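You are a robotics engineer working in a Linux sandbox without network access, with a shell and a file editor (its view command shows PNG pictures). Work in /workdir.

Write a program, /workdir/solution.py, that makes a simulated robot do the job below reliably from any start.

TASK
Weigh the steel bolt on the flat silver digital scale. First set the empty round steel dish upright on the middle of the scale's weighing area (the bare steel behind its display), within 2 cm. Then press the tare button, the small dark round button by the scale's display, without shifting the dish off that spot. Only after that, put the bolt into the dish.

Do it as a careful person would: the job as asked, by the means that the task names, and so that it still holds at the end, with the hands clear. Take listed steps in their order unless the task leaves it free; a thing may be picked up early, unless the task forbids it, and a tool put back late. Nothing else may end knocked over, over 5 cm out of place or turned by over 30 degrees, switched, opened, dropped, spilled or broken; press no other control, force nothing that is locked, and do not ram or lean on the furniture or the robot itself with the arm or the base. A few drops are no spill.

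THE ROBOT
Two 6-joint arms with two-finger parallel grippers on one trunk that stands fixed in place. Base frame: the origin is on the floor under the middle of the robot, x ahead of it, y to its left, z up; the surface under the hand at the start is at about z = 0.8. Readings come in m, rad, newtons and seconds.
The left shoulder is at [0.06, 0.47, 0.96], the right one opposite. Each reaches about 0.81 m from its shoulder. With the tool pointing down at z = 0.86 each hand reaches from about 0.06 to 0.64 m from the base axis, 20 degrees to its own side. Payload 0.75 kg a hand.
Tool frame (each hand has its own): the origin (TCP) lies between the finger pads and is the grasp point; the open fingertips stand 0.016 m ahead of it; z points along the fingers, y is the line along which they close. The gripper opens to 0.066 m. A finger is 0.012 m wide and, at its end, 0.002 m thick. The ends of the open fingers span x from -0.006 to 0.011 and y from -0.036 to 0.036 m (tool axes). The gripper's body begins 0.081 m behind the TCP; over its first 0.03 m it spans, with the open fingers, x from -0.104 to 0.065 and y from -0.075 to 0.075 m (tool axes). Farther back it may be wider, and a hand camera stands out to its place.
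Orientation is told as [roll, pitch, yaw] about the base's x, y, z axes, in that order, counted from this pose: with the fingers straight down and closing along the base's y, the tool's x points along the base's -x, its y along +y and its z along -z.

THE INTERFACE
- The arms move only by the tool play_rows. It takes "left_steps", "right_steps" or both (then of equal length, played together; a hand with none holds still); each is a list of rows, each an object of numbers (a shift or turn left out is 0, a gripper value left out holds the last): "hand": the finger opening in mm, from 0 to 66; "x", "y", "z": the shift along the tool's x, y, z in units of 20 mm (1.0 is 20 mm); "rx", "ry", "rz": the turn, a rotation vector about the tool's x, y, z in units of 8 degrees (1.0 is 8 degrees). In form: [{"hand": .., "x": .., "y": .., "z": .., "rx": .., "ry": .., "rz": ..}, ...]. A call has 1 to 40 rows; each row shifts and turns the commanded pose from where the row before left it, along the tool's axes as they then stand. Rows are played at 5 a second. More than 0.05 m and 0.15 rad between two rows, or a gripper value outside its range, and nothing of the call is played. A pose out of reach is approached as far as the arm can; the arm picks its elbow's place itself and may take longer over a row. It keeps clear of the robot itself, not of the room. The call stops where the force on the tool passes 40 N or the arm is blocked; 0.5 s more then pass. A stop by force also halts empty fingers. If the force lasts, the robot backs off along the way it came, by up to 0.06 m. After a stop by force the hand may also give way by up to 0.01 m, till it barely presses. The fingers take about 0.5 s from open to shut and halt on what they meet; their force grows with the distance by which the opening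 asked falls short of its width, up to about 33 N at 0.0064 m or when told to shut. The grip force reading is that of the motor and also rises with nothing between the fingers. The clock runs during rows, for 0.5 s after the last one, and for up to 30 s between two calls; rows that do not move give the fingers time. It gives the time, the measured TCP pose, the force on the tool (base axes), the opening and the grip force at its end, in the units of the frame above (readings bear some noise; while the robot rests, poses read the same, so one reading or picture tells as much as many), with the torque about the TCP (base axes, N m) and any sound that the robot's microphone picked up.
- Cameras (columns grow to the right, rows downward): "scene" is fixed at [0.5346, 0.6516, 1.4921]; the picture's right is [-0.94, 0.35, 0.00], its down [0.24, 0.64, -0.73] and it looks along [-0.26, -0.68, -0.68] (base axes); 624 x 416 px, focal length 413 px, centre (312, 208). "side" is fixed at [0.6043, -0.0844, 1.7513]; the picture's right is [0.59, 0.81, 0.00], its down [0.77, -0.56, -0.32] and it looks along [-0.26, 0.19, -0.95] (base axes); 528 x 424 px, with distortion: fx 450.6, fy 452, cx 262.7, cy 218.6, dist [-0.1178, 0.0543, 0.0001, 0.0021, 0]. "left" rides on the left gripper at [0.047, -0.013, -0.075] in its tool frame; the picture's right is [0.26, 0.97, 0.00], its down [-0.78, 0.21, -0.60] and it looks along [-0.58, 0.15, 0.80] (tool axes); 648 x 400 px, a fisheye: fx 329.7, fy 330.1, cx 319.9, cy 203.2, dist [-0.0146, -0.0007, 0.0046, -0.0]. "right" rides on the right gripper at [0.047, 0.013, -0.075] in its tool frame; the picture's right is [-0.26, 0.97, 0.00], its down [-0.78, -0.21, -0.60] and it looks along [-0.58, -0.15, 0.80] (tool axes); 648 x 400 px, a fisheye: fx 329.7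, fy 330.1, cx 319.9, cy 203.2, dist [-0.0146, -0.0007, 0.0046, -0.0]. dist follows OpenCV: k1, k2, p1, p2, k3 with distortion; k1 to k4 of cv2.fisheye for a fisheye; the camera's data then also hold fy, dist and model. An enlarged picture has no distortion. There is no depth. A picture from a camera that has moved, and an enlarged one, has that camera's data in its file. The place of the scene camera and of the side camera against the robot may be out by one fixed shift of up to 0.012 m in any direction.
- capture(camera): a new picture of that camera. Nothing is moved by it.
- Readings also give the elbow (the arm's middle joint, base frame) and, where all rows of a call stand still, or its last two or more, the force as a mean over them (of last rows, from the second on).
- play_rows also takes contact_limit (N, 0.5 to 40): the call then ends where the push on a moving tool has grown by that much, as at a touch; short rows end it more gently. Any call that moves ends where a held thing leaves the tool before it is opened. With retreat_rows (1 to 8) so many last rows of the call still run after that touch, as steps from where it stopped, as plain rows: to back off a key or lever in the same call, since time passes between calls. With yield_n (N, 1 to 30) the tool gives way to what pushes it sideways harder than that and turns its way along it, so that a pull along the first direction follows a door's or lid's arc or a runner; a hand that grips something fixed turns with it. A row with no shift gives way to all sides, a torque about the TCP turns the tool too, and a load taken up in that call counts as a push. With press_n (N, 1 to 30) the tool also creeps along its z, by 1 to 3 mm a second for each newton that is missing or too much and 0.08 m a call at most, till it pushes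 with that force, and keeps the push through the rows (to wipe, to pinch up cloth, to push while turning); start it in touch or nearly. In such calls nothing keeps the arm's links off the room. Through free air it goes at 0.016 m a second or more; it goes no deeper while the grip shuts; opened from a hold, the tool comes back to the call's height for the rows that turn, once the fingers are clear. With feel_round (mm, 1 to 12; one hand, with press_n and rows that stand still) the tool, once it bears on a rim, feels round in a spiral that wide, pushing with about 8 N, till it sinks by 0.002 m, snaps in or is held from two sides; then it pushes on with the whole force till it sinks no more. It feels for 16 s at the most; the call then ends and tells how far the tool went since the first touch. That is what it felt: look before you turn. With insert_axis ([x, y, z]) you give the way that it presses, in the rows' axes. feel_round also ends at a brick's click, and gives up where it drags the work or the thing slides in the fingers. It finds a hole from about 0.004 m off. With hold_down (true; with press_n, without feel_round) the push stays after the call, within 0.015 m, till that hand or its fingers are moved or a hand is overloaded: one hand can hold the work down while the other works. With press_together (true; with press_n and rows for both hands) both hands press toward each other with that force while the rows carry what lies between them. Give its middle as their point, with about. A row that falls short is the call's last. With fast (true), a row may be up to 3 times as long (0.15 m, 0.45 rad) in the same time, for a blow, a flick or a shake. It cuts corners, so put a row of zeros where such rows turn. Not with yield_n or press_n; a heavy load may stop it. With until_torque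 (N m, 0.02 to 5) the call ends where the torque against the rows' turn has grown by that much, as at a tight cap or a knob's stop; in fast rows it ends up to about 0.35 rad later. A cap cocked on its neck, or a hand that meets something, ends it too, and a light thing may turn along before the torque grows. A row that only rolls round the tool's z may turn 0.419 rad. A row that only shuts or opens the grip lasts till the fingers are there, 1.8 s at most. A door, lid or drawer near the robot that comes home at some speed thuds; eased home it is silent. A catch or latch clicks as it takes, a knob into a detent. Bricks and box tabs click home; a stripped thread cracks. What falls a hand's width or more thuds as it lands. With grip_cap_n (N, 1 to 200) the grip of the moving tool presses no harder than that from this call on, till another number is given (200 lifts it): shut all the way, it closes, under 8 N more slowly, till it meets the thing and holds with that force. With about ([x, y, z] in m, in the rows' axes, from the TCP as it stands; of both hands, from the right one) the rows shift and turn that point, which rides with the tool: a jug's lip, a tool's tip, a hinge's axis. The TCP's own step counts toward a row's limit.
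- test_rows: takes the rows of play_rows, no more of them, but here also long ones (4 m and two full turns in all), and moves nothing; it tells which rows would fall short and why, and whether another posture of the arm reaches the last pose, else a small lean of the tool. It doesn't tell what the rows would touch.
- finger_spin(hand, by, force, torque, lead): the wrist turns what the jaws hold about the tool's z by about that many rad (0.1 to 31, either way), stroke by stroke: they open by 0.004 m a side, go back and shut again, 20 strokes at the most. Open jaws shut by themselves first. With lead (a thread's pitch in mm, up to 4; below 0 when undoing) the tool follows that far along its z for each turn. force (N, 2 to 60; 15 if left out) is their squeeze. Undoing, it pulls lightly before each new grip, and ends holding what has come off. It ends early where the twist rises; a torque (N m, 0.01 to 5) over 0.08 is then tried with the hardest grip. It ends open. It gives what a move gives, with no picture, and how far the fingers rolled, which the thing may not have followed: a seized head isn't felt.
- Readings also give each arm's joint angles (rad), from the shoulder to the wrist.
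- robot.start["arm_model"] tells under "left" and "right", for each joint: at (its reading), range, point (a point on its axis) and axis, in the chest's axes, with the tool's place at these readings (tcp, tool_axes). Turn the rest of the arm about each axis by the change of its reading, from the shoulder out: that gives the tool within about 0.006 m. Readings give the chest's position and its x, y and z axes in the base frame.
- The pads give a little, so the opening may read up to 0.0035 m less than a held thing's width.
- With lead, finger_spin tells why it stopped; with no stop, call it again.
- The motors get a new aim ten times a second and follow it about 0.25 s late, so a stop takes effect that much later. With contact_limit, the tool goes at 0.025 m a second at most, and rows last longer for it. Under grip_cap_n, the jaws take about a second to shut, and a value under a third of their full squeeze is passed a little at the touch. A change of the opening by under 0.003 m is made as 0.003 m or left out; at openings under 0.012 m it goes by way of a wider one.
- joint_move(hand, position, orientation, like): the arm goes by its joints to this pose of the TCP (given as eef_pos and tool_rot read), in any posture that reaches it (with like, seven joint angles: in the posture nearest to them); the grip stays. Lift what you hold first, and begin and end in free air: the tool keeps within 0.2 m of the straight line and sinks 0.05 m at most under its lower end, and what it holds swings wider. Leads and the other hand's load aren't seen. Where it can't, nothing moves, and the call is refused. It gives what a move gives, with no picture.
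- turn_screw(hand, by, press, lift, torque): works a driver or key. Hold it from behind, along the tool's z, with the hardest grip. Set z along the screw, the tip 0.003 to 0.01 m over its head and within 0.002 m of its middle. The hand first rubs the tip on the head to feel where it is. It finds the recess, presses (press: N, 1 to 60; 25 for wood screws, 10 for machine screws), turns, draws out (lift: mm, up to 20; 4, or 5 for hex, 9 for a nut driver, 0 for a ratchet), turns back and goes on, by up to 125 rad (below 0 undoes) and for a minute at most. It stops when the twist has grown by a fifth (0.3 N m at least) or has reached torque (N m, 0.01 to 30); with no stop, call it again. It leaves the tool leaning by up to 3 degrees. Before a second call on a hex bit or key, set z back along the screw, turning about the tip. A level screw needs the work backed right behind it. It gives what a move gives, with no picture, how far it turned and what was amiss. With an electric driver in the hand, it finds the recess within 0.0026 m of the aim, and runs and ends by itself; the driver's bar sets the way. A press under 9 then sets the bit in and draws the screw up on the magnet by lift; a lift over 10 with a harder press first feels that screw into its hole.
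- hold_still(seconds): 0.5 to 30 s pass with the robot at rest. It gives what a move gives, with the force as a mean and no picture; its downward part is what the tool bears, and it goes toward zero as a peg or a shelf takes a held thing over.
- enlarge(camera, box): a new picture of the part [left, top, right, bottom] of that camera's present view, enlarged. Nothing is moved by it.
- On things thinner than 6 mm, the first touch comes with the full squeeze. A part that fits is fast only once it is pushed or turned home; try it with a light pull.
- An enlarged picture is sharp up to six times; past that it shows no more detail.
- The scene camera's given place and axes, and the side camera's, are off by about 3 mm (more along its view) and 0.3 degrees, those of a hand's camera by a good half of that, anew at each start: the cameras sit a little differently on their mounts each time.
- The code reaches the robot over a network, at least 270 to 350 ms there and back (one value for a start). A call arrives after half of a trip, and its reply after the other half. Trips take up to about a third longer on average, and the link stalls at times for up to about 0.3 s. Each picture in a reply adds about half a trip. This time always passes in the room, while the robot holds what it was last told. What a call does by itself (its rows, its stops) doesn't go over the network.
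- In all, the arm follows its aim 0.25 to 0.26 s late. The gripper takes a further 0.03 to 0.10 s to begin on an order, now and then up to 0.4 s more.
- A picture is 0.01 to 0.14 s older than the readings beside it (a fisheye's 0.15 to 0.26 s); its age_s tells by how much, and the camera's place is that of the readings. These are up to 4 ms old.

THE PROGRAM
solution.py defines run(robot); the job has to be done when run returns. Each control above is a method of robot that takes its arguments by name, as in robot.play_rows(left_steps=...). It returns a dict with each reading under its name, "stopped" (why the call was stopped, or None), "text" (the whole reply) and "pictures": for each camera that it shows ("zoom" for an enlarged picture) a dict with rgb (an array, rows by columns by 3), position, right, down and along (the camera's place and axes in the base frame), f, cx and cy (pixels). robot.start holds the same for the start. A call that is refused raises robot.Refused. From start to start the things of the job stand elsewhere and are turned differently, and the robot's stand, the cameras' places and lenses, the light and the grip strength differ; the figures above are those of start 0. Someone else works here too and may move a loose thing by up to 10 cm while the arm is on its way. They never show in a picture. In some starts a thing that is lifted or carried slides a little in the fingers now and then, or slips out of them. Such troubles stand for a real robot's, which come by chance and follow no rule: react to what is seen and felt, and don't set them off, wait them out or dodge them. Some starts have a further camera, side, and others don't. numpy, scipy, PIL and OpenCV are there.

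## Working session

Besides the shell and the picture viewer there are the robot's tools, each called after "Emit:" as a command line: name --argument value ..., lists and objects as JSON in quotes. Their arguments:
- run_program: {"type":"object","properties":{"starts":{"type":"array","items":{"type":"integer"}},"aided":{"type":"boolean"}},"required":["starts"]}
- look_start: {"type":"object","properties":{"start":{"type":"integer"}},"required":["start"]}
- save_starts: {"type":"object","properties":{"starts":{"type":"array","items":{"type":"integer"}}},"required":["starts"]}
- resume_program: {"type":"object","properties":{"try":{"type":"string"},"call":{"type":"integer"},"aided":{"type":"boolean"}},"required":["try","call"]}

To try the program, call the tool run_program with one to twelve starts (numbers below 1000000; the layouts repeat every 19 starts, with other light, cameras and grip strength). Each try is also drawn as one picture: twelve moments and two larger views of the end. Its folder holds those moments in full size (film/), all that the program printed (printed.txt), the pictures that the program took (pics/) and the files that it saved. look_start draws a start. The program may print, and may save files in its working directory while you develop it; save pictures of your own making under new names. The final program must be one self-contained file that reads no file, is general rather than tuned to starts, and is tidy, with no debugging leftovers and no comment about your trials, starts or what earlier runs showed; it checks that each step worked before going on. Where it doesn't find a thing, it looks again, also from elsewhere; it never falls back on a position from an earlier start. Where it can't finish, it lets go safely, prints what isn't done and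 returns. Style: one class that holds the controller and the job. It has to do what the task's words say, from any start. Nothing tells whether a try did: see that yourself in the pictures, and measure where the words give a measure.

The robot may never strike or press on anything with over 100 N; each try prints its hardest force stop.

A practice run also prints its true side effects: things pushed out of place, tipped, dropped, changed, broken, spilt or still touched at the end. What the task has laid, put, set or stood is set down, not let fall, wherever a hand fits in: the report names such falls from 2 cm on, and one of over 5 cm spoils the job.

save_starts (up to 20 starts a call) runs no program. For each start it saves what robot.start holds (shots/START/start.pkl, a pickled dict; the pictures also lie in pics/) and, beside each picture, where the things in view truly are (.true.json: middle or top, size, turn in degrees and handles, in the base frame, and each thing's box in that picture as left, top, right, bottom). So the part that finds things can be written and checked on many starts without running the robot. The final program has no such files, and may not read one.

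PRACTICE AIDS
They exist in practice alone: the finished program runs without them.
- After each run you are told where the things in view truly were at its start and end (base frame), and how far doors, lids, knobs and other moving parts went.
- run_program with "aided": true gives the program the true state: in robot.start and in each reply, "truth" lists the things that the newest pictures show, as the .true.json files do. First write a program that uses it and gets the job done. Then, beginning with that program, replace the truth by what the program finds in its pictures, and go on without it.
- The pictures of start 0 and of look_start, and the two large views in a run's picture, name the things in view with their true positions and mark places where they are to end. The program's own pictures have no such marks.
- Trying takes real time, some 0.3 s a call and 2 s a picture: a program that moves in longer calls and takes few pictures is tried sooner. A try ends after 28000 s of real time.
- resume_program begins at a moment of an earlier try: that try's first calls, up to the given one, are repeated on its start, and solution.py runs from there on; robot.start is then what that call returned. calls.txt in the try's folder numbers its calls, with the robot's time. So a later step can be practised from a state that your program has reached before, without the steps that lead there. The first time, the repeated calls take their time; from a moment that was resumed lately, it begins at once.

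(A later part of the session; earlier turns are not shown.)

Emit:
run_program --starts '[1,5,8,13,16,18]' --aided true

```text
start 1: the program ran to its end; ended at 106 s after 64 calls; force stops 0; side effects: none; picture: runs/005_start1/film.png
truly, at the start (base frame, m): steel parts dish middle [0.42, -0.2, 0.821], turned -139.0 degrees; parts scale pan top [0.456, 0.05, 0.818], turned -90.0 degrees; parts scale tare button middle [0.352, -0.005, 0.819], slid to -0.0 (shut 0.0, open 0.002); bolt middle [0.521, 0.205, 0.809], turned -57.0 degrees; screw dish top [0.42, -0.2, 0.814], turned -139.0 degrees; nut middle [0.378, 0.24, 0.804], turned -90.0 degrees; parts scale middle [0.438, 0.05, 0.809], turned -90.0 degrees; valve housing middle [0.613, 0.172, 0.819], turned -89.0 degrees; cell lamp switch middle [0.545, 0.382, 0.867], turned to 90.0 degrees (shut 0.0, open 90.0); valve housing middle [0.611, 0.266, 0.819], turned -88.0 degrees; sponge middle [0.648, -0.19, 0.816]; code reader middle [0.662, -0.299, 0.883], turned -160.0 degrees; start button middle [0.545, 0.432, 0.862], slid to -0.0 (shut 0.0, open 0.004); part tray middle [0.648, 0.22, 0.808], turned -88.0 degrees; part tray middle [0.65, 0.0, 0.808], turned -92.0 degrees; dust plug middle [0.683, -0.035, 0.835], turned -92.0 degrees
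truly, at the end (base frame, m): steel parts dish middle [0.447, 0.049, 0.839], turned -122.0 degrees; parts scale pan top [0.456, 0.05, 0.818], turned -90.0 degrees; parts scale tare button middle [0.352, -0.005, 0.819], slid to -0.0 (shut 0.0, open 0.002); bolt middle [0.462, 0.053, 0.841], turned -59.0 degrees; screw dish top [0.447, 0.049, 0.832], turned -122.0 degrees; nut middle [0.378, 0.24, 0.804], turned -90.0 degrees; cell lamp switch middle [0.545, 0.382, 0.867], turned to 90.0 degrees (shut 0.0, open 90.0); start button middle [0.545, 0.432, 0.862], slid to -0.0 (shut 0.0, open 0.004); reset button middle [0.545, 0.478, 0.862], slid to -0.0 (shut 0.0, open 0.004); shuttle switch middle [0.545, 0.532, 0.867], turned to 0.0 degrees (shut 0.0, open 90.0); bench emergency stop middle [0.553, 0.595, 0.899], slid to 0.0 (shut 0.0, open 0.007); route card middle [0.54, -0.47, 0.801], turned -87.0 degrees
truly, parts that move: parts scale tare button slides from 0 (shut) to 2 (open) mm: -0 at the start, -0 to 2 on the way, -0 at the end; cell lamp switch turns from 0 (shut) to 90 (open) degrees: 90 at the start, 90 to 90 on the way, 90 at the end; start button slides from 0 (shut) to 4 (open) mm: -0 at the start, -0 to -0 on the way, -0 at the end; reset button slides from 0 (shut) to 4 (open) mm: -0 at the start, -0 to -0 on the way, -0 at the end; shuttle switch turns from 0 (shut) to 90 (open) degrees: 0 at the start, 0 to 0 on the way, 0 at the end; bench emergency stop slides from 0 (shut) to 7 (open) mm: 0 at the start, 0 to 0 on the way, 0 at the end; tools drawer slides from 0 (shut) to 400 (open) mm: 0 at the start, 0 to 0 on the way, 0 at the end
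 []
bolt       t=61.1 p=[0.4706 0.2068 0.9811] lag=[-0.4  1.8  2.1] rlag=[-0.6 -0.1  0.1] F=[-18.4, 12.6, -6.5] op=0.0659 g=0.1 None []
bolt       t=64.9 p=[0.5192 0.2039 0.9116] lag=[-1.8 -1.1  2.6] rlag=[-0.2  0.2 -0.1] F=[-20.0, 11.4, -2.9] op=0.04 g=0.0 None []
bolt       t=68.6 p=[0.523  0.202  0.8563] lag=[ 2.  -3.   7.3] rlag=[-0.6 -0.4 -0.1] F=[3.5, -2.5, 6.3] op=0.04 g=0.1 None []
down       t=71.9 p=[0.5228 0.2021 0.8212] lag=[ 1.8 -2.9  7.2] rlag=[-0.6 -0.4 -0.1] F=[4.0, -2.8, 4.9] op=0.04 g=0.0 None []
down       t=73.4 p=[0.5232 0.202  0.817 ] lag=[ 2.2 -3.   9. ] rlag=[-0.6 -0.4 -0.2] F=[2.7, -1.9, 10.2] op=0.04 g=0.1 None []
down       t=75.0 p=[0.5237 0.2019 0.8167] lag=[ 2.7 -3.1 14.7] rlag=[-0.7 -0.6 -0.6] F=[11.2, -5.9, 19.0] op=0.0405 g=1.4 None []
ease       t=76.6 p=[0.523  0.202  0.8171] lag=[ 2.  -3.   4.1] rlag=[-0.7 -0.3 -0.2] F=[-11.0, 5.4, 3.2] op=0.0399 g=0.0 None []
grip       t=78.3 p=[0.5226 0.2022 0.8167] lag=[ 1.6 -2.8  3.7] rlag=[-0.6 -0.4 -0.2] F=[10.2, -5.2, 7.0] op=0.0084 g=33.5 None []
    bolt ([0.522, 0.206, 0.809], 3, None)
lift       t=81.9 p=[0.5171 0.206  0.8812] lag=[ -3.9   1.  -22.8] rlag=[ 0.8  2.1 -0.2] F=[-0.9, -0.3, -8.6] op=0.0084 g=32.9 None []
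carry      t=85.0 p=[0.4569 0.0507 0.9076] lag=[0.9 0.7 3.6] rlag=[-0.2  0.1 -0.2] F=[-24.8, 26.5, -5.8] op=0.0083 g=33.2 None []
    bolt ([0.457, 0.056, 0.897], 9, None)
down       t=88.8 p=[0.4577 0.0495 0.8544] lag=[ 1.7 -0.5  3.4] rlag=[-0.3 -0.  -0.1] F=[8.2, -7.9, 4.7] op=0.0083 g=33.6 None []
down       t=90.3 p=[0.4579 0.0496 0.8513] lag=[ 1.9 -0.4  6.3] rlag=[-0.4 -0.1 -0.1] F=[3.2, -2.3, 6.9] op=0.0083 g=33.1 None []
down       t=91.8 p=[0.4592 0.0484 0.8504] lag=[ 3.2 -1.6 11.4] rlag=[-0.7 -0.6 -0.1] F=[15.5, -17.0, 15.0] op=0.0083 g=32.9 None []
down       t=93.3 p=[0.4599 0.0477 0.8499] lag=[ 3.9 -2.3 16.9] rlag=[-1.  -0.9 -0.2] F=[16.6, -15.1, 18.0] op=0.0083 g=32.8 None []
grip       t=95.0 p=[0.4653 0.0511 0.8498] lag=[ 9.3  1.1 16.8] rlag=[-1.  -1.6  0.3] F=[-3.0, 6.9, 10.1] op=0.0298 g=0.0 None []
up         t=97.6 p=[0.457  0.0526 0.9462] lag=[ 1.   2.6 -4.8] rlag=[0.1 0.1 0.2] F=[-10.3, 10.5, -0.6] op=0.0302 g=0.1 None []
look       t=101.4 p=[0.3242 0.0527 0.9598] lag=[  2.2   2.7 -21.2] rlag=[ 1.3  0.6 -0.3] F=[14.7, -21.3, 2.2] op=0.0659 g=0.0 None []
park       t=105.5 p=[0.2414 0.4013 1.0514] lag=[ 1.4  1.3 -8.6] rlag=[-0.7 -0.1 -0.4] F=[9.7, -5.3, 5.1] op=0.0659 g=0.0 None []

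start 5: the program ran to its end; ended at 104 s after 66 calls; force stops 0; side effects: none; picture: runs/005_start5/film.png
truly, at the start (base frame, m): steel parts dish middle [0.454, -0.282, 0.821], turned -65.0 degrees; parts scale pan top [0.532, 0.0, 0.818], turned -90.0 degrees; parts scale tare button middle [0.428, -0.055, 0.819], slid to -0.0 (shut 0.0, open 0.002); bolt middle [0.583, 0.262, 0.81], turned 105.0 degrees; screw dish top [0.454, -0.282, 0.814], turned -65.0 degrees; nut middle [0.454, 0.19, 0.804], turned -90.0 degrees; parts scale middle [0.514, 0.0, 0.809], turned -90.0 degrees; cell lamp switch middle [0.595, 0.332, 0.867], turned to 90.0 degrees (shut 0.0, open 90.0); valve housing middle [0.689, 0.122, 0.819], turned -89.0 degrees; valve housing middle [0.687, 0.216, 0.819], turned -89.0 degrees; start button middle [0.595, 0.382, 0.862], slid to -0.0 (shut 0.0, open 0.004); code reader middle [0.738, -0.349, 0.883], turned -160.0 degrees; part tray middle [0.724, 0.17, 0.808], turned -89.0 degrees
truly, at the end (base frame, m): steel parts dish middle [0.537, -0.005, 0.839], turned -63.0 degrees; parts scale pan top [0.532, 0.0, 0.818], turned -90.0 degrees; parts scale tare button middle [0.428, -0.055, 0.819], slid to -0.0 (shut 0.0, open 0.002); bolt middle [0.543, 0.163, 0.806], turned 101.0 degrees; screw dish top [0.537, -0.005, 0.832], turned -63.0 degrees; bench emergency stop middle [0.603, 0.545, 0.899], slid to 0.0 (shut 0.0, open 0.007); shuttle switch middle [0.595, 0.482, 0.867], turned to 0.0 degrees (shut 0.0, open 90.0); reset button middle [0.595, 0.428, 0.862], slid to -0.0 (shut 0.0, open 0.004); start button middle [0.595, 0.382, 0.862], slid to -0.0 (shut 0.0, open 0.004); cell lamp switch middle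 [0.595, 0.332, 0.867], turned to 90.0 degrees (shut 0.0, open 90.0)
truly, parts that move: parts scale tare button slides from 0 (shut) to 2 (open) mm: -0 at the start, -0 to 2 on the way, -0 at the end; cell lamp switch turns from 0 (shut) to 90 (open) degrees: 90 at the start, 90 to 90 on the way, 90 at the end; start button slides from 0 (shut) to 4 (open) mm: -0 at the start, -0 to -0 on the way, -0 at the end; reset button slides from 0 (shut) to 4 (open) mm: -0 at the start, -0 to -0 on the way, -0 at the end; shuttle switch turns from 0 (shut) to 90 (open) degrees: 0 at the start, 0 to 0 on the way, 0 at the end; bench emergency stop slides from 0 (shut) to 7 (open) mm: 0 at the start, 0 to 0 on the way, 0 at the end; tools drawer slides from 0 (shut) to 400 (open) mm: 0 at the start, 0 to 0 on the way, 0 at the end; test button slides from 0 (shut) to 4 (open) mm: -0 at the start, -0 to -0 on the way, -0 at the end
61.0 p=[0.5325 0.2641 0.9823] lag=[-0.5  2.1  2.3] rlag=[-0.7  0.2  0.1] F=[-22.9, 10.1, -6.8] op=0.066 g=0.1 None []
bolt       t=65.1 p=[0.5815 0.2607 0.9116] lag=[-1.5 -1.3  1.6] rlag=[-0.5  0.2  0.1] F=[-27.8, 10.1, -3.8] op=0.0401 g=0.0 None []
bolt       t=68.5 p=[0.5837 0.2602 0.8559] lag=[ 0.7 -1.8  5.9] rlag=[-0.6 -0.1  0.1] F=[4.3, -2.4, 5.2] op=0.0401 g=0.1 None []
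down       t=71.6 p=[0.5844 0.2603 0.821 ] lag=[ 1.4 -1.7  6. ] rlag=[-0.6 -0.3  0.2] F=[4.3, -2.1, 5.3] op=0.0401 g=0.1 None []
down       t=73.1 p=[0.5847 0.26   0.8163] lag=[ 1.7 -2.   7.3] rlag=[-0.6 -0.3  0.2] F=[4.2, -1.6, 8.4] op=0.0398 g=0.0 None []
down       t=74.5 p=[0.5852 0.2601 0.8161] lag=[ 2.2 -1.9 13.1] rlag=[-0.6 -0.5  0.3] F=[1.5, -0.6, 14.7] op=0.0391 g=0.0 None []
ease       t=76.0 p=[0.5846 0.26   0.8162] lag=[ 1.6 -2.   2.2] rlag=[-0.5 -0.4  0.2] F=[-0.4, 0.6, 4.8] op=0.0401 g=0.0 None []
grip       t=77.6 p=[0.5842 0.2603 0.8163] lag=[ 1.2 -1.7  2.3] rlag=[-0.5 -0.1  0.1] F=[-6.6, 4.0, 3.0] op=0.0084 g=31.3 None []
    bolt ([0.583, 0.262, 0.81], 3, None)
lift       t=81.0 p=[0.5788 0.2618 0.8816] lag=[ -4.2  -0.2 -23.4] rlag=[0.3 2.3 0.1] F=[-1.4, 0.2, -8.4] op=0.0084 g=31.3 None []
carry      t=83.0 p=[0.5644 0.1642 0.9107] lag=[ 32.4 164.2   6.7] rlag=[-0.9 -0.7  0. ] F=[-5.2, 3.5, 0.4] op=0.0084 g=31.3 None []
    bolt ([0.563, 0.166, 0.904], 5, None)
down       t=86.8 p=[0.562  0.1647 0.8458] lag=[ 30.  164.7  -5.2] rlag=[-0.2  0.7  0.1] F=[16.3, -9.4, 2.2] op=0.0084 g=30.7 None []
down       t=88.2 p=[0.5616 0.1648 0.8405] lag=[ 29.6 164.8  -4.5] rlag=[-0.2  0.7  0.1] F=[15.9, -9.4, 1.9] op=0.0084 g=30.6 None []
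down       t=89.7 p=[0.5623 0.1644 0.8369] lag=[ 30.3 164.4  -2.1] rlag=[-0.3  0.5  0.1] F=[6.8, -4.5, 2.5] op=0.0084 g=30.4 None []
down       t=91.1 p=[0.563  0.1638 0.8346] lag=[ 31.  163.8   1.6] rlag=[-0.6  0.1  0.1] F=[9.8, -4.5, 3.8] op=0.0084 g=31.2 None []
grip       t=93.3 p=[0.5632 0.1635 0.8368] lag=[ 31.2 163.5   3.8] rlag=[-0.6  0.1  0.1] F=[0.1, -0.3, 1.5] op=0.0305 g=0.0 None []
up         t=95.4 p=[0.5602 0.1648 0.916 ] lag=[ 28.2 164.8 -35. ] rlag=[-0.5  0.  -0.1] F=[-10.2, 6.4, 0.7] op=0.0305 g=0.0 None []
look       t=99.5 p=[0.4271 0.1676 0.9311] lag=[ 29.1 167.6 -49.9] rlag=[ 0.5  1.1 -0. ] F=[16.7, -13.1, -0.1] op=0.066 g=0.0 None []
park       t=103.8 p=[0.2679 0.5651 1.013 ] lag=[ 27.9 165.1 -47. ] rlag=[-1.8  0.7 -0.2] F=[1.3, -1.0, -8.8] op=0.066 g=0.0 None []

start 8: the program ran to its end; ended at 106 s after 66 calls; force stops 0; side effects: none; picture: runs/005_start8/film.png
truly, at the start (base frame, m): steel parts dish middle [0.41, -0.177, 0.821], turned 47.0 degrees; parts scale pan top [0.427, 0.1, 0.818], turned -90.0 degrees; parts scale tare button middle [0.323, 0.045, 0.819], slid to -0.0 (shut 0.0, open 0.002); bolt middle [0.335, 0.335, 0.809], turned -26.0 degrees; screw dish top [0.41, -0.177, 0.814], turned 47.0 degrees; parts scale middle [0.409, 0.1, 0.809], turned -90.0 degrees; nut middle [0.349, 0.29, 0.804], turned -90.0 degrees; valve housing middle [0.584, 0.222, 0.819], turned -89.0 degrees; valve housing middle [0.582, 0.316, 0.819], turned -88.0 degrees; cell lamp switch middle [0.545, 0.432, 0.867], turned to 90.0 degrees (shut 0.0, open 90.0); part tray middle [0.619, 0.27, 0.808], turned -88.0 degrees; valve housing middle [0.656, 0.224, 0.819], turned -89.0 degrees; dust plug middle [0.657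, 0.109, 0.835], turned -92.0 degrees; code reader middle [0.633, -0.249, 0.883], turned -160.0 degrees; part tray middle [0.621, 0.05, 0.808], turned -92.0 degrees; sponge middle [0.619, -0.14, 0.816]
truly, at the end (base frame, m): steel parts dish middle [0.425, 0.102, 0.839], turned 51.0 degrees; parts scale pan top [0.427, 0.1, 0.818], turned -90.0 degrees; parts scale tare button middle [0.323, 0.045, 0.819], slid to -0.0 (shut 0.0, open 0.002); bolt middle [0.428, 0.098, 0.841], turned -29.0 degrees; screw dish top [0.425, 0.102, 0.832], turned 51.0 degrees; nut middle [0.349, 0.29, 0.804], turned -90.0 degrees; cell lamp switch middle [0.545, 0.432, 0.867], turned to 90.0 degrees (shut 0.0, open 90.0); start button middle [0.545, 0.482, 0.862], slid to -0.0 (shut 0.0, open 0.004); reset button middle [0.545, 0.528, 0.862], slid to -0.0 (shut 0.0, open 0.004); route card middle [0.54, -0.42, 0.801], turned -87.0 degrees; shuttle switch middle [0.545, 0.582, 0.867], turned to 0.0 degrees (shut 0.0, open 90.0); parts scale middle [0.409, 0.1, 0.809], turned -90.0 degrees; valve housing middle [0.582, 0.316, 0.819], turned -88.0 degrees; bench emergency stop middle [0.553, 0.645, 0.899], slid to 0.0 (shut 0.0, open 0.007); code reader middle [0.633, -0.249, 0.883], turned -160.0 degrees; tools drawer middle [0.384, -0.449, 0.647], slid to 0.0 (shut 0.0, open 0.4)
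truly, parts that move: parts scale tare button slides from 0 (shut) to 2 (open) mm: -0 at the start, -0 to 2 on the way, -0 at the end; cell lamp switch turns from 0 (shut) to 90 (open) degrees: 90 at the start, 90 to 90 on the way, 90 at the end; start button slides from 0 (shut) to 4 (open) mm: -0 at the start, -0 to -0 on the way, -0 at the end; reset button slides from 0 (shut) to 4 (open) mm: -0 at the start, -0 to -0 on the way, -0 at the end; shuttle switch turns from 0 (shut) to 90 (open) degrees: 0 at the start, 0 to 0 on the way, 0 at the end; bench emergency stop slides from 0 (shut) to 7 (open) mm: 0 at the start, 0 to 0 on the way, 0 at the end; tools drawer slides from 0 (shut) to 400 (open) mm: 0 at the start, 0 to 0 on the way, 0 at the end; ultrasonic bath timer knob turns from 0 (shut) to 270 (open) degrees: 0 at the start, 0 to 0 on the way, 0 at the end
 op=0.0658 g=0.1 None []
bolt       t=62.8 p=[0.2859 0.3342 0.9834] lag=[ 0.9 -0.8  4.4] rlag=[-0.5 -0.7 -0. ] F=[-0.8, 3.0, 3.0] op=0.066 g=0.0 None []
bolt       t=65.6 p=[0.3323 0.3332 0.9115] lag=[-2.7 -1.8  2.5] rlag=[-0.3 -0.2  0.2] F=[-8.1, 3.0, 1.8] op=0.0399 g=0.1 None []
bolt       t=69.2 p=[0.337  0.3326 0.8535] lag=[ 2.  -2.4  4.5] rlag=[-0.7 -0.7  0.2] F=[2.1, -2.1, 6.8] op=0.0399 g=0.0 None []
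down       t=72.4 p=[0.3387 0.3333 0.8201] lag=[ 3.7 -1.7  6.1] rlag=[-0.7 -0.7  0.2] F=[1.4, -1.3, 6.3] op=0.0399 g=0.1 None []
down       t=73.9 p=[0.3384 0.333  0.817 ] lag=[ 3.4 -2.   9. ] rlag=[-0.7 -0.8  0.1] F=[-0.8, 1.6, 17.1] op=0.0398 g=0.1 None []
down       t=75.3 p=[0.3388 0.3328 0.8168] lag=[ 3.8 -2.2 14.8] rlag=[-0.8 -1.  -0.5] F=[-7.0, 4.0, 34.6] op=0.0398 g=0.1 None []
ease       t=76.8 p=[0.3384 0.333  0.817 ] lag=[ 3.4 -2.   4. ] rlag=[-0.7 -0.8 -0. ] F=[-1.9, 2.6, 3.1] op=0.0399 g=0.1 None []
grip       t=78.4 p=[0.3378 0.3328 0.8167] lag=[ 2.8 -2.2  3.7] rlag=[-0.6 -0.6 -0. ] F=[-3.1, 1.9, 1.9] op=0.0083 g=29.1 None []
    bolt ([0.334, 0.334, 0.809], 0, None)
lift       t=81.8 p=[0.3334 0.3357 0.8973] lag=[-1.6  0.7 -6.7] rlag=[ 0.2  1.1 -0. ] F=[0.1, -0.5, -9.5] op=0.0083 g=29.2 None []
carry      t=85.7 p=[0.4277 0.1019 0.907 ] lag=[0.7 1.9 3. ] rlag=[0. 0. 0.] F=[-15.6, 16.2, -3.3] op=0.0083 g=29.4 None []
    bolt ([0.424, 0.102, 0.898], 5, None)
down       t=89.5 p=[0.4293 0.0995 0.8573] lag=[ 2.3 -0.5  6.3] rlag=[-0.3 -0.3 -0.1] F=[2.7, -3.2, 5.1] op=0.0083 g=28.8 None []
down       t=90.9 p=[0.4298 0.0988 0.8515] lag=[ 2.8 -1.2  6.5] rlag=[-0.3 -0.3 -0.1] F=[3.3, -3.4, 5.1] op=0.0083 g=28.9 None []
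down       t=92.4 p=[0.4305 0.0983 0.8499] lag=[ 3.5 -1.7 10.9] rlag=[-0.5 -0.5 -0.1] F=[2.3, -2.6, 12.0] op=0.0083 g=28.8 None []
down       t=93.8 p=[0.4311 0.0976 0.8497] lag=[ 4.1 -2.4 16.7] rlag=[-0.7 -0.7 -0.1] F=[5.7, -6.5, 19.1] op=0.0083 g=29.1 None []
grip       t=95.9 p=[0.4328 0.0991 0.8502] lag=[ 5.8 -0.9 17.2] rlag=[-0.6 -0.8 -0. ] F=[3.0, -0.6, 1.1] op=0.0303 g=0.0 None []
up         t=99.0 p=[0.4275 0.1025 0.9332] lag=[  0.5   2.5 -17.8] rlag=[1.5 1.2 0.1] F=[-0.8, 2.0, -9.0] op=0.0304 g=0.1 None []
look       t=102.0 p=[0.2951 0.0995 0.9715] lag=[ 2.1 -0.5 -9.5] rlag=[ 1.4  0.3 -0.1] F=[10.9, -15.2, 2.2] op=0.066 g=0.0 None []
park       t=105.8 p=[0.2428 0.3979 1.0608] lag=[ 2.8 -2.1  0.8] rlag=[-0.4 -0.6 -0.2] F=[8.3, -4.4, 4.9] op=0.066 g=0.0 None []

start 13: the program ran to its end; ended at 106 s after 66 calls; force stops 0; side effects: none; picture: runs/005_start13/film.png
truly, at the start (base frame, m): steel parts dish middle [0.291, -0.229, 0.821], turned -155.0 degrees; parts scale pan top [0.321, 0.1, 0.818], turned -90.0 degrees; parts scale tare button middle [0.217, 0.045, 0.819], slid to -0.0 (shut 0.0, open 0.002); bolt middle [0.401, 0.301, 0.809], turned -84.0 degrees; screw dish top [0.291, -0.229, 0.814], turned -155.0 degrees; parts scale middle [0.303, 0.1, 0.809], turned -90.0 degrees; valve housing middle [0.478, 0.222, 0.819], turned -89.0 degrees; nut middle [0.243, 0.29, 0.804], turned -90.0 degrees; dust plug middle [0.551, 0.109, 0.835], turned -92.0 degrees; part tray middle [0.515, 0.05, 0.808], turned -92.0 degrees; valve housing middle [0.476, 0.316, 0.819], turned -88.0 degrees; valve housing middle [0.553, 0.096, 0.819], turned -92.0 degrees; part tray middle [0.513, 0.27, 0.808], turned -88.0 degrees;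 valve housing middle [0.55, 0.224, 0.819], turned -89.0 degrees; dust plug middle [0.548, 0.015, 0.835], turned -92.0 degrees; code reader middle [0.527, -0.249, 0.883], turned -160.0 degrees
truly, at the end (base frame, m): steel parts dish middle [0.321, 0.103, 0.839], turned -155.0 degrees; parts scale pan top [0.321, 0.1, 0.818], turned -90.0 degrees; parts scale tare button middle [0.217, 0.045, 0.819], slid to -0.0 (shut 0.0, open 0.002); bolt middle [0.321, 0.097, 0.841], turned -90.0 degrees; screw dish top [0.321, 0.103, 0.832], turned -155.0 degrees; nut middle [0.243, 0.29, 0.804], turned -90.0 degrees; valve housing middle [0.476, 0.316, 0.819], turned -88.0 degrees; code reader middle [0.527, -0.249, 0.883], turned -160.0 degrees; cell lamp switch middle [0.545, 0.432, 0.867], turned to 90.0 degrees (shut 0.0, open 90.0); start button middle [0.545, 0.482, 0.862], slid to -0.0 (shut 0.0, open 0.004); valve housing middle [0.478, 0.222, 0.819], turned -89.0 degrees; reset button middle [0.545, 0.528, 0.862], slid to -0.0 (shut 0.0, open 0.004); part tray middle [0.513, 0.27, 0.808], turned -88.0 degrees; parts scale middle [0.303, 0.1, 0.809], turned -90.0 degrees; route card middle [0.54, -0.42, 0.801], turned -87.0 degrees; valve housing middle [0.548, 0.318, 0.819], turned -89.0 degrees
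truly, parts that move: parts scale tare button slides from 0 (shut) to 2 (open) mm: -0 at the start, -0 to 2 on the way, -0 at the end; cell lamp switch turns from 0 (shut) to 90 (open) degrees: 90 at the start, 90 to 90 on the way, 90 at the end; start button slides from 0 (shut) to 4 (open) mm: -0 at the start, -0 to -0 on the way, -0 at the end; reset button slides from 0 (shut) to 4 (open) mm: -0 at the start, -0 to -0 on the way, -0 at the end; tools drawer slides from 0 (shut) to 400 (open) mm: 0 at the start, 0 to 0 on the way, 0 at the end
p=0.0659 g=0.1 None []
bolt       t=60.9 p=[0.3479 0.3029 0.9803] lag=[-3.1  1.9  1.3] rlag=[-0.5  0.1  0. ] F=[-10.5, 7.5, -1.9] op=0.066 g=0.1 None []
bolt       t=65.4 p=[0.3981 0.3012 0.9116] lag=[-2.9  0.2  2.6] rlag=[-0.6  0.2 -0.1] F=[-11.8, 4.9, 1.0] op=0.04 g=0.1 None []
bolt       t=68.9 p=[0.4033 0.2986 0.8554] lag=[ 2.3 -2.4  6.4] rlag=[-1.  -0.5 -0.1] F=[1.3, -0.7, 6.4] op=0.04 g=0.1 None []
down       t=72.0 p=[0.4032 0.2984 0.8189] lag=[ 2.2 -2.6  4.9] rlag=[-0.9 -0.4  0. ] F=[-0.5, 0.0, 6.0] op=0.04 g=0.0 None []
down       t=73.4 p=[0.4039 0.2983 0.8175] lag=[ 2.9 -2.7  9.5] rlag=[-1.  -0.5  0. ] F=[0.0, 1.6, 15.3] op=0.0403 g=0.5 None []
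down       t=74.9 p=[0.4044 0.2984 0.8175] lag=[ 3.4 -2.6 15.5] rlag=[-1.1 -0.8 -0.1] F=[-4.1, 2.5, 29.5] op=0.0411 g=3.7 None []
ease       t=76.3 p=[0.4036 0.2984 0.8174] lag=[ 2.6 -2.6  4.4] rlag=[-1.2 -0.5  0. ] F=[-2.2, 2.6, 6.0] op=0.0399 g=0.1 None []
grip       t=78.0 p=[0.4034 0.2991 0.8172] lag=[ 2.4 -1.9  4.2] rlag=[-0.6 -0.6  0. ] F=[-1.8, 2.2, 4.7] op=0.0083 g=32.7 None []
    bolt ([0.403, 0.302, 0.809], 2, None)
lift       t=81.3 p=[0.3972 0.3014 0.8923] lag=[ -3.8   0.4 -11.7] rlag=[0.4 1.5 0. ] F=[2.0, 1.0, -10.5] op=0.0083 g=32.6 None []
carry      t=84.8 p=[0.3219 0.1013 0.9073] lag=[0.9 1.3 3.3] rlag=[-0.2 -0.4  0. ] F=[-9.0, 15.4, -2.1] op=0.0083 g=32.9 None []
    bolt ([0.318, 0.102, 0.899], 5, None)
down       t=88.4 p=[0.3237 0.0979 0.8581] lag=[ 2.7 -2.1  7.1] rlag=[-0.5 -0.6 -0.1] F=[1.4, -0.8, 5.7] op=0.0083 g=32.7 None []
down       t=89.8 p=[0.3237 0.0977 0.852 ] lag=[ 2.7 -2.3  7. ] rlag=[-0.5 -0.6 -0.1] F=[0.8, -1.2, 5.6] op=0.0083 g=33.1 None []
down       t=91.3 p=[0.3239 0.0971 0.8494] lag=[ 2.9 -2.9 10.4] rlag=[-0.7 -0.8 -0.1] F=[1.1, -2.1, 9.0] op=0.0083 g=33.0 None []
down       t=92.7 p=[0.3247 0.0964 0.849 ] lag=[ 3.7 -3.6 16. ] rlag=[-0.9 -1.  -0. ] F=[2.6, -1.7, 21.1] op=0.0083 g=32.9 None []
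grip       t=94.4 p=[0.3317 0.0967 0.8494] lag=[10.7 -3.3 16.4] rlag=[-1.6 -2.1  0. ] F=[8.3, -4.3, 18.7] op=0.0298 g=0.0 None []
up         t=97.4 p=[0.3217 0.1023 0.9359] lag=[  0.7   2.3 -15.1] rlag=[1.6 1.1 0.1] F=[1.6, -1.2, -9.1] op=0.0303 g=0.1 None []
look       t=101.9 p=[0.189  0.0981 0.9721] lag=[ 2.  -1.9 -8.9] rlag=[ 0.9 -0.2  0. ] F=[5.0, -14.3, -2.4] op=0.066 g=0.0 None []
park       t=105.4 p=[0.2414 0.399  1.056 ] lag=[ 1.4 -1.  -4. ] rlag=[-0.3  0.1 -0.1] F=[6.8, -3.0, -1.0] op=0.066 g=0.1 None []

start 16: the program ran to its end; ended at 99 s after 64 calls; force stops 0; side effects: none; picture: runs/005_start16/film.png
truly, at the start (base frame, m): steel parts dish middle [0.487, -0.269, 0.821], turned -6.0 degrees; parts scale pan top [0.44, 0.05, 0.818], turned -90.0 degrees; parts scale tare button middle [0.336, -0.005, 0.819], slid to -0.0 (shut 0.0, open 0.002); bolt middle [0.479, 0.174, 0.809], turned -6.0 degrees; screw dish top [0.487, -0.269, 0.814], turned -6.0 degrees; parts scale middle [0.422, 0.05, 0.809], turned -90.0 degrees; code reader middle [0.646, -0.299, 0.883], turned -160.0 degrees; sponge middle [0.632, -0.19, 0.816]; nut middle [0.362, 0.24, 0.804], turned -90.0 degrees; route card middle [0.54, -0.47, 0.801], turned -87.0 degrees; dust plug middle [0.667, -0.035, 0.835], turned -92.0 degrees; valve housing middle [0.668, -0.048, 0.819], turned -92.0 degrees; part tray middle [0.634, 0.0, 0.808], turned -92.0 degrees; rubber stamp middle [0.65, -0.44, 0.839], turned -86.0 degrees; valve housing middle [0.597, 0.172, 0.819], turned -89.0 degrees; dust plug middle [0.67, 0.059, 0.835], turned -92.0 degrees
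truly, at the end (base frame, m): steel parts dish middle [0.424, 0.037, 0.839], turned -11.0 degrees; parts scale pan top [0.42, 0.049, 0.818], turned -96.0 degrees; parts scale tare button middle [0.311, 0.005, 0.819], slid to -0.0 (shut 0.0, open 0.002); bolt middle [0.442, 0.045, 0.841], turned -12.0 degrees; screw dish top [0.424, 0.037, 0.832], turned -11.0 degrees; nut middle [0.362, 0.24, 0.804], turned -90.0 degrees; cell lamp switch middle [0.545, 0.382, 0.867], turned to 90.0 degrees (shut 0.0, open 90.0); start button middle [0.545, 0.432, 0.862], slid to -0.0 (shut 0.0, open 0.004); reset button middle [0.545, 0.478, 0.862], slid to -0.0 (shut 0.0, open 0.004); shuttle switch middle [0.545, 0.532, 0.867], turned to 0.0 degrees (shut 0.0, open 90.0); route card middle [0.54, -0.47, 0.801], turned -87.0 degrees; code reader middle [0.646, -0.299, 0.883], turned -160.0 degrees; valve housing middle [0.595, 0.266, 0.819], turned -89.0 degrees
truly, parts that move: parts scale tare button slides from 0 (shut) to 2 (open) mm: -0 at the start, -0 to 2 on the way, -0 at the end; cell lamp switch turns from 0 (shut) to 90 (open) degrees: 90 at the start, 90 to 90 on the way, 90 at the end; start button slides from 0 (shut) to 4 (open) mm: -0 at the start, -0 to -0 on the way, -0 at the end; reset button slides from 0 (shut) to 4 (open) mm: -0 at the start, -0 to -0 on the way, -0 at the end; shuttle switch turns from 0 (shut) to 90 (open) degrees: 0 at the start, 0 to 0 on the way, 0 at the end; tools drawer slides from 0 (shut) to 400 (open) mm: 0 at the start, 0 to 0 on the way, 0 at the end; ultrasonic bath timer knob turns from 0 (shut) to 270 (open) degrees: 0 at the start, 0 to 0 on the way, 0 at the end; bench emergency stop slides from 0 (shut) to 7 (open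) mm: 0 at the start, 0 to 0 on the way, 0 at the end
 op=0.066 g=0.0 None []
bolt       t=58.1 p=[0.4293 0.1749 0.9808] lag=[0.3 0.9 1.8] rlag=[-0.7 -0.   0.1] F=[-13.6, 12.7, -6.0] op=0.066 g=0.0 None []
bolt       t=60.6 p=[0.4755 0.1741 0.9111] lag=[-3.5  0.1  2.1] rlag=[-0.8  0.4  0.2] F=[-14.6, 9.0, 0.1] op=0.04 g=0.2 None []
bolt       t=63.8 p=[0.4789 0.1717 0.8547] lag=[-0.1 -2.3  5.7] rlag=[-1.1 -0.2  0.3] F=[1.8, -0.9, 5.8] op=0.04 g=0.0 None []
down       t=66.8 p=[0.4799 0.1714 0.8193] lag=[ 0.9 -2.6  5.3] rlag=[-0.9  0.1  0.1] F=[1.5, -0.2, 4.9] op=0.04 g=0.1 None []
down       t=68.3 p=[0.4803 0.1708 0.8176] lag=[ 1.3 -3.2  9.6] rlag=[-1.  -0.1  0.1] F=[1.2, -0.4, 10.9] op=0.0397 g=0.0 None []
down       t=69.7 p=[0.4806 0.1704 0.8174] lag=[ 1.6 -3.6 15.4] rlag=[-1.1 -0.2 -0.3] F=[-1.2, 2.4, 18.5] op=0.0392 g=0.1 None []
ease       t=71.1 p=[0.4805 0.1707 0.8176] lag=[ 1.5 -3.3  4.6] rlag=[-1.1 -0.2 -0.3] F=[0.8, -0.2, 5.3] op=0.0397 g=0.0 None []
grip       t=72.7 p=[0.4802 0.1708 0.8174] lag=[ 1.2 -3.2  4.4] rlag=[-0.9 -0.2  0.1] F=[4.1, -2.7, 4.9] op=0.0083 g=33.4 None []
    bolt ([0.478, 0.17, 0.809], 1, None)
lift       t=76.0 p=[0.4754 0.1742 0.8854] lag=[ -3.6   0.2 -18.6] rlag=[ 0.5  2.  -0. ] F=[0.0, -0.5, -8.0] op=0.0083 g=33.2 None []
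carry      t=78.6 p=[0.4413 0.0502 0.9069] lag=[1.3 0.2 2.9] rlag=[-0.6  0.2 -0. ] F=[-18.6, 22.0, -4.8] op=0.0083 g=32.9 None []
    bolt ([0.44, 0.05, 0.898], 2, None)
down       t=82.3 p=[0.4412 0.0491 0.8578] lag=[ 1.2 -0.9  6.8] rlag=[-0.8 -0.  -0. ] F=[3.2, -2.4, 5.4] op=0.0083 g=33.1 None []
down       t=83.7 p=[0.4409 0.0491 0.8518] lag=[ 0.9 -0.9  6.8] rlag=[-0.8 -0.1 -0. ] F=[3.1, -2.0, 5.0] op=0.0083 g=33.0 None []
down       t=85.1 p=[0.4415 0.0482 0.8494] lag=[ 1.5 -1.8 10.4] rlag=[-0.9 -0.2 -0. ] F=[1.5, -1.5, 9.9] op=0.0083 g=32.3 None []
down       t=86.5 p=[0.4423 0.0475 0.8491] lag=[ 2.3 -2.5 16.1] rlag=[-1.3 -0.6  0. ] F=[5.1, -5.1, 15.3] op=0.0083 g=33.2 None []
grip       t=88.2 p=[0.4446 0.049  0.8493] lag=[ 4.6 -1.  16.3] rlag=[-1.2 -0.9  0.1] F=[9.7, -8.4, 16.6] op=0.0296 g=0.1 None []
up         t=91.2 p=[0.4411 0.051  0.9533] lag=[1.1 1.  2.3] rlag=[-0.6 -0.  -0.1] F=[-19.4, 21.6, -6.8] op=0.0302 g=0.1 None []
look       t=94.0 p=[0.3089 0.0499 0.9684] lag=[  2.9  -0.1 -12.6] rlag=[ 1.   1.  -0.1] F=[12.8, -18.5, 2.8] op=0.066 g=0.0 None []
park       t=97.9 p=[0.242  0.3987 1.0596] lag=[ 2.  -1.3 -0.4] rlag=[-0.8  0.1 -0.2] F=[8.3, -4.2, 3.9] op=0.066 g=0.1 None []

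start 18: the program ran to its end; ended at 107 s after 66 calls; force stops 1, the hardest at 64 N; side effects: none; picture: runs/005_start18/film.png
truly, at the start (base frame, m): steel parts dish middle [0.322, -0.17, 0.821], turned 135.0 degrees; parts scale pan top [0.32, 0.1, 0.818], turned -90.0 degrees; parts scale tare button middle [0.216, 0.045, 0.819], slid to -0.0 (shut 0.0, open 0.002); bolt middle [0.248, 0.378, 0.809], turned -43.0 degrees; screw dish top [0.322, -0.17, 0.814], turned 135.0 degrees; valve housing middle [0.477, 0.222, 0.819], turned -89.0 degrees; parts scale middle [0.302, 0.1, 0.809], turned -90.0 degrees; valve housing middle [0.475, 0.316, 0.819], turned -88.0 degrees; part tray middle [0.512, 0.27, 0.808], turned -88.0 degrees; dust plug middle [0.55, 0.109, 0.835], turned -92.0 degrees; valve housing middle [0.549, 0.224, 0.819], turned -89.0 degrees; sponge middle [0.512, -0.14, 0.816]; nut middle [0.242, 0.29, 0.804], turned -90.0 degrees; code reader middle [0.526, -0.249, 0.883], turned -160.0 degrees; valve housing middle [0.552, 0.096, 0.819], turned -92.0 degrees; dust plug middle [0.547, 0.015, 0.835], turned -92.0 degrees
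truly, at the end (base frame, m): steel parts dish middle [0.323, 0.102, 0.839], turned 126.0 degrees; parts scale pan top [0.32, 0.1, 0.818], turned -90.0 degrees; parts scale tare button middle [0.216, 0.045, 0.819], slid to -0.0 (shut 0.0, open 0.002); bolt middle [0.324, 0.105, 0.841], turned -43.0 degrees; screw dish top [0.323, 0.102, 0.832], turned 126.0 degrees; nut middle [0.242, 0.29, 0.804], turned -90.0 degrees; valve housing middle [0.475, 0.316, 0.819], turned -88.0 degrees; code reader middle [0.526, -0.249, 0.883], turned -160.0 degrees; cell lamp switch middle [0.545, 0.432, 0.867], turned to 90.0 degrees (shut 0.0, open 90.0); start button middle [0.545, 0.482, 0.862], slid to -0.0 (shut 0.0, open 0.004); valve housing middle [0.477, 0.222, 0.819], turned -89.0 degrees; reset button middle [0.545, 0.528, 0.862], slid to -0.0 (shut 0.0, open 0.004); part tray middle [0.512, 0.27, 0.808], turned -88.0 degrees; parts scale middle [0.302, 0.1, 0.809], turned -90.0 degrees; valve housing middle [0.547, 0.318, 0.819], turned -89.0 degrees; route card middle [0.54, -0.42, 0.801], turned -87.0 degrees
truly, parts that move: parts scale tare button slides from 0 (shut) to 2 (open) mm: -0 at the start, -0 to 2 on the way, -0 at the end; cell lamp switch turns from 0 (shut) to 90 (open) degrees: 90 at the start, 90 to 90 on the way, 90 at the end; start button slides from 0 (shut) to 4 (open) mm: -0 at the start, -0 to -0 on the way, -0 at the end; reset button slides from 0 (shut) to 4 (open) mm: -0 at the start, -0 to -0 on the way, -0 at the end; tools drawer slides from 0 (shut) to 400 (open) mm: 0 at the start, 0 to 0 on the way, 0 at the end
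force on the tool passed its limit at 64 N (the readings are from after the stop); the commanded pose is now the measured one ['stops so far: 1, the hardest at 64 N', 'stopped in row 3 (left hand): the force on the tool passed its limit at 64 N (the readings are from after the stop); the commanded pose is now the measured one']
ease       t=76.4 p=[0.2518 0.375  0.8163] lag=[ 3.8 -3.   3.3] rlag=[-0.7 -1.  -0.2] F=[-3.2, -1.9, 8.2] op=0.0396 g=0.1 None ['stops so far: 1, the hardest at 64 N']
grip       t=78.2 p=[0.2528 0.3771 0.8161] lag=[ 4.8 -0.9  3.1] rlag=[-0.5 -1.1 -0.2] F=[2.6, 1.2, 7.1] op=0.0084 g=33.3 None ['stops so far: 1, the hardest at 64 N']
    bolt ([0.25, 0.381, 0.809], 0, None)
lift       t=81.6 p=[0.2449 0.3802 0.898 ] lag=[-3.1  2.2 -6. ] rlag=[ 0.4  1.  -0.2] F=[0.3, 0.2, -10.6] op=0.0084 g=32.9 None ['stops so far: 1, the hardest at 64 N']
carry      t=85.9 p=[0.3202 0.1035 0.9011] lag=[ 0.2  3.5 -2.9] rlag=[ 0.4  0.1 -0.2] F=[-10.1, 14.2, -2.6] op=0.0084 g=33.3 None ['stops so far: 1, the hardest at 64 N']
    bolt ([0.32, 0.111, 0.895], 2, None)
down       t=89.6 p=[0.3224 0.0998 0.853 ] lag=[ 2.4 -0.2  2. ] rlag=[-0.2 -0.3 -0.2] F=[2.2, -3.9, 4.8] op=0.0084 g=32.8 None ['stops so far: 1, the hardest at 64 N']
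down       t=91.1 p=[0.3225 0.0996 0.8474] lag=[ 2.5 -0.4  2.4] rlag=[-0.2 -0.3 -0.2] F=[3.8, -3.9, 7.0] op=0.0084 g=33.0 None ['stops so far: 1, the hardest at 64 N']
down       t=92.6 p=[0.3228 0.0993 0.847 ] lag=[ 2.8 -0.7  8. ] rlag=[-0.2 -0.4 -0.1] F=[3.3, -4.1, 17.9] op=0.0084 g=32.5 None ['stops so far: 1, the hardest at 64 N']
down       t=94.1 p=[0.3239 0.098  0.847 ] lag=[ 3.9 -2.  14. ] rlag=[-0.7 -0.8 -0.1] F=[2.4, -1.7, 23.3] op=0.0084 g=33.2 None ['stops so far: 1, the hardest at 64 N']
grip       t=96.6 p=[0.3232 0.0971 0.8475] lag=[ 3.2 -2.9 14.5] rlag=[-0.9 -0.8 -0.1] F=[-0.3, 1.6, -0.6] op=0.0304 g=0.2 None ['stops so far: 1, the hardest at 64 N']
up         t=99.7 p=[0.3199 0.1026 0.9325] lag=[ -0.1   2.6 -18.5] rlag=[ 2.2  1.  -0.1] F=[-0.6, 2.6, -8.7] op=0.0304 g=0.1 None ['stops so far: 1, the hardest at 64 N']
look       t=103.0 p=[0.1885 0.0987 0.9698] lag=[  2.5  -1.3 -11.2] rlag=[ 1.4  0.2 -0.2] F=[5.5, -16.0, 0.2] op=0.066 g=0.1 None ['stops so far: 1, the hardest at 64 N']
park       t=106.7 p=[0.2406 0.3966 1.0561] lag=[ 0.6 -3.4 -3.9] rlag=[ 0.2  0.6 -0.2] F=[4.8, -3.1, -2.4] op=0.066 g=0.0 None ['stops so far: 1, the hardest at 64 N']
```

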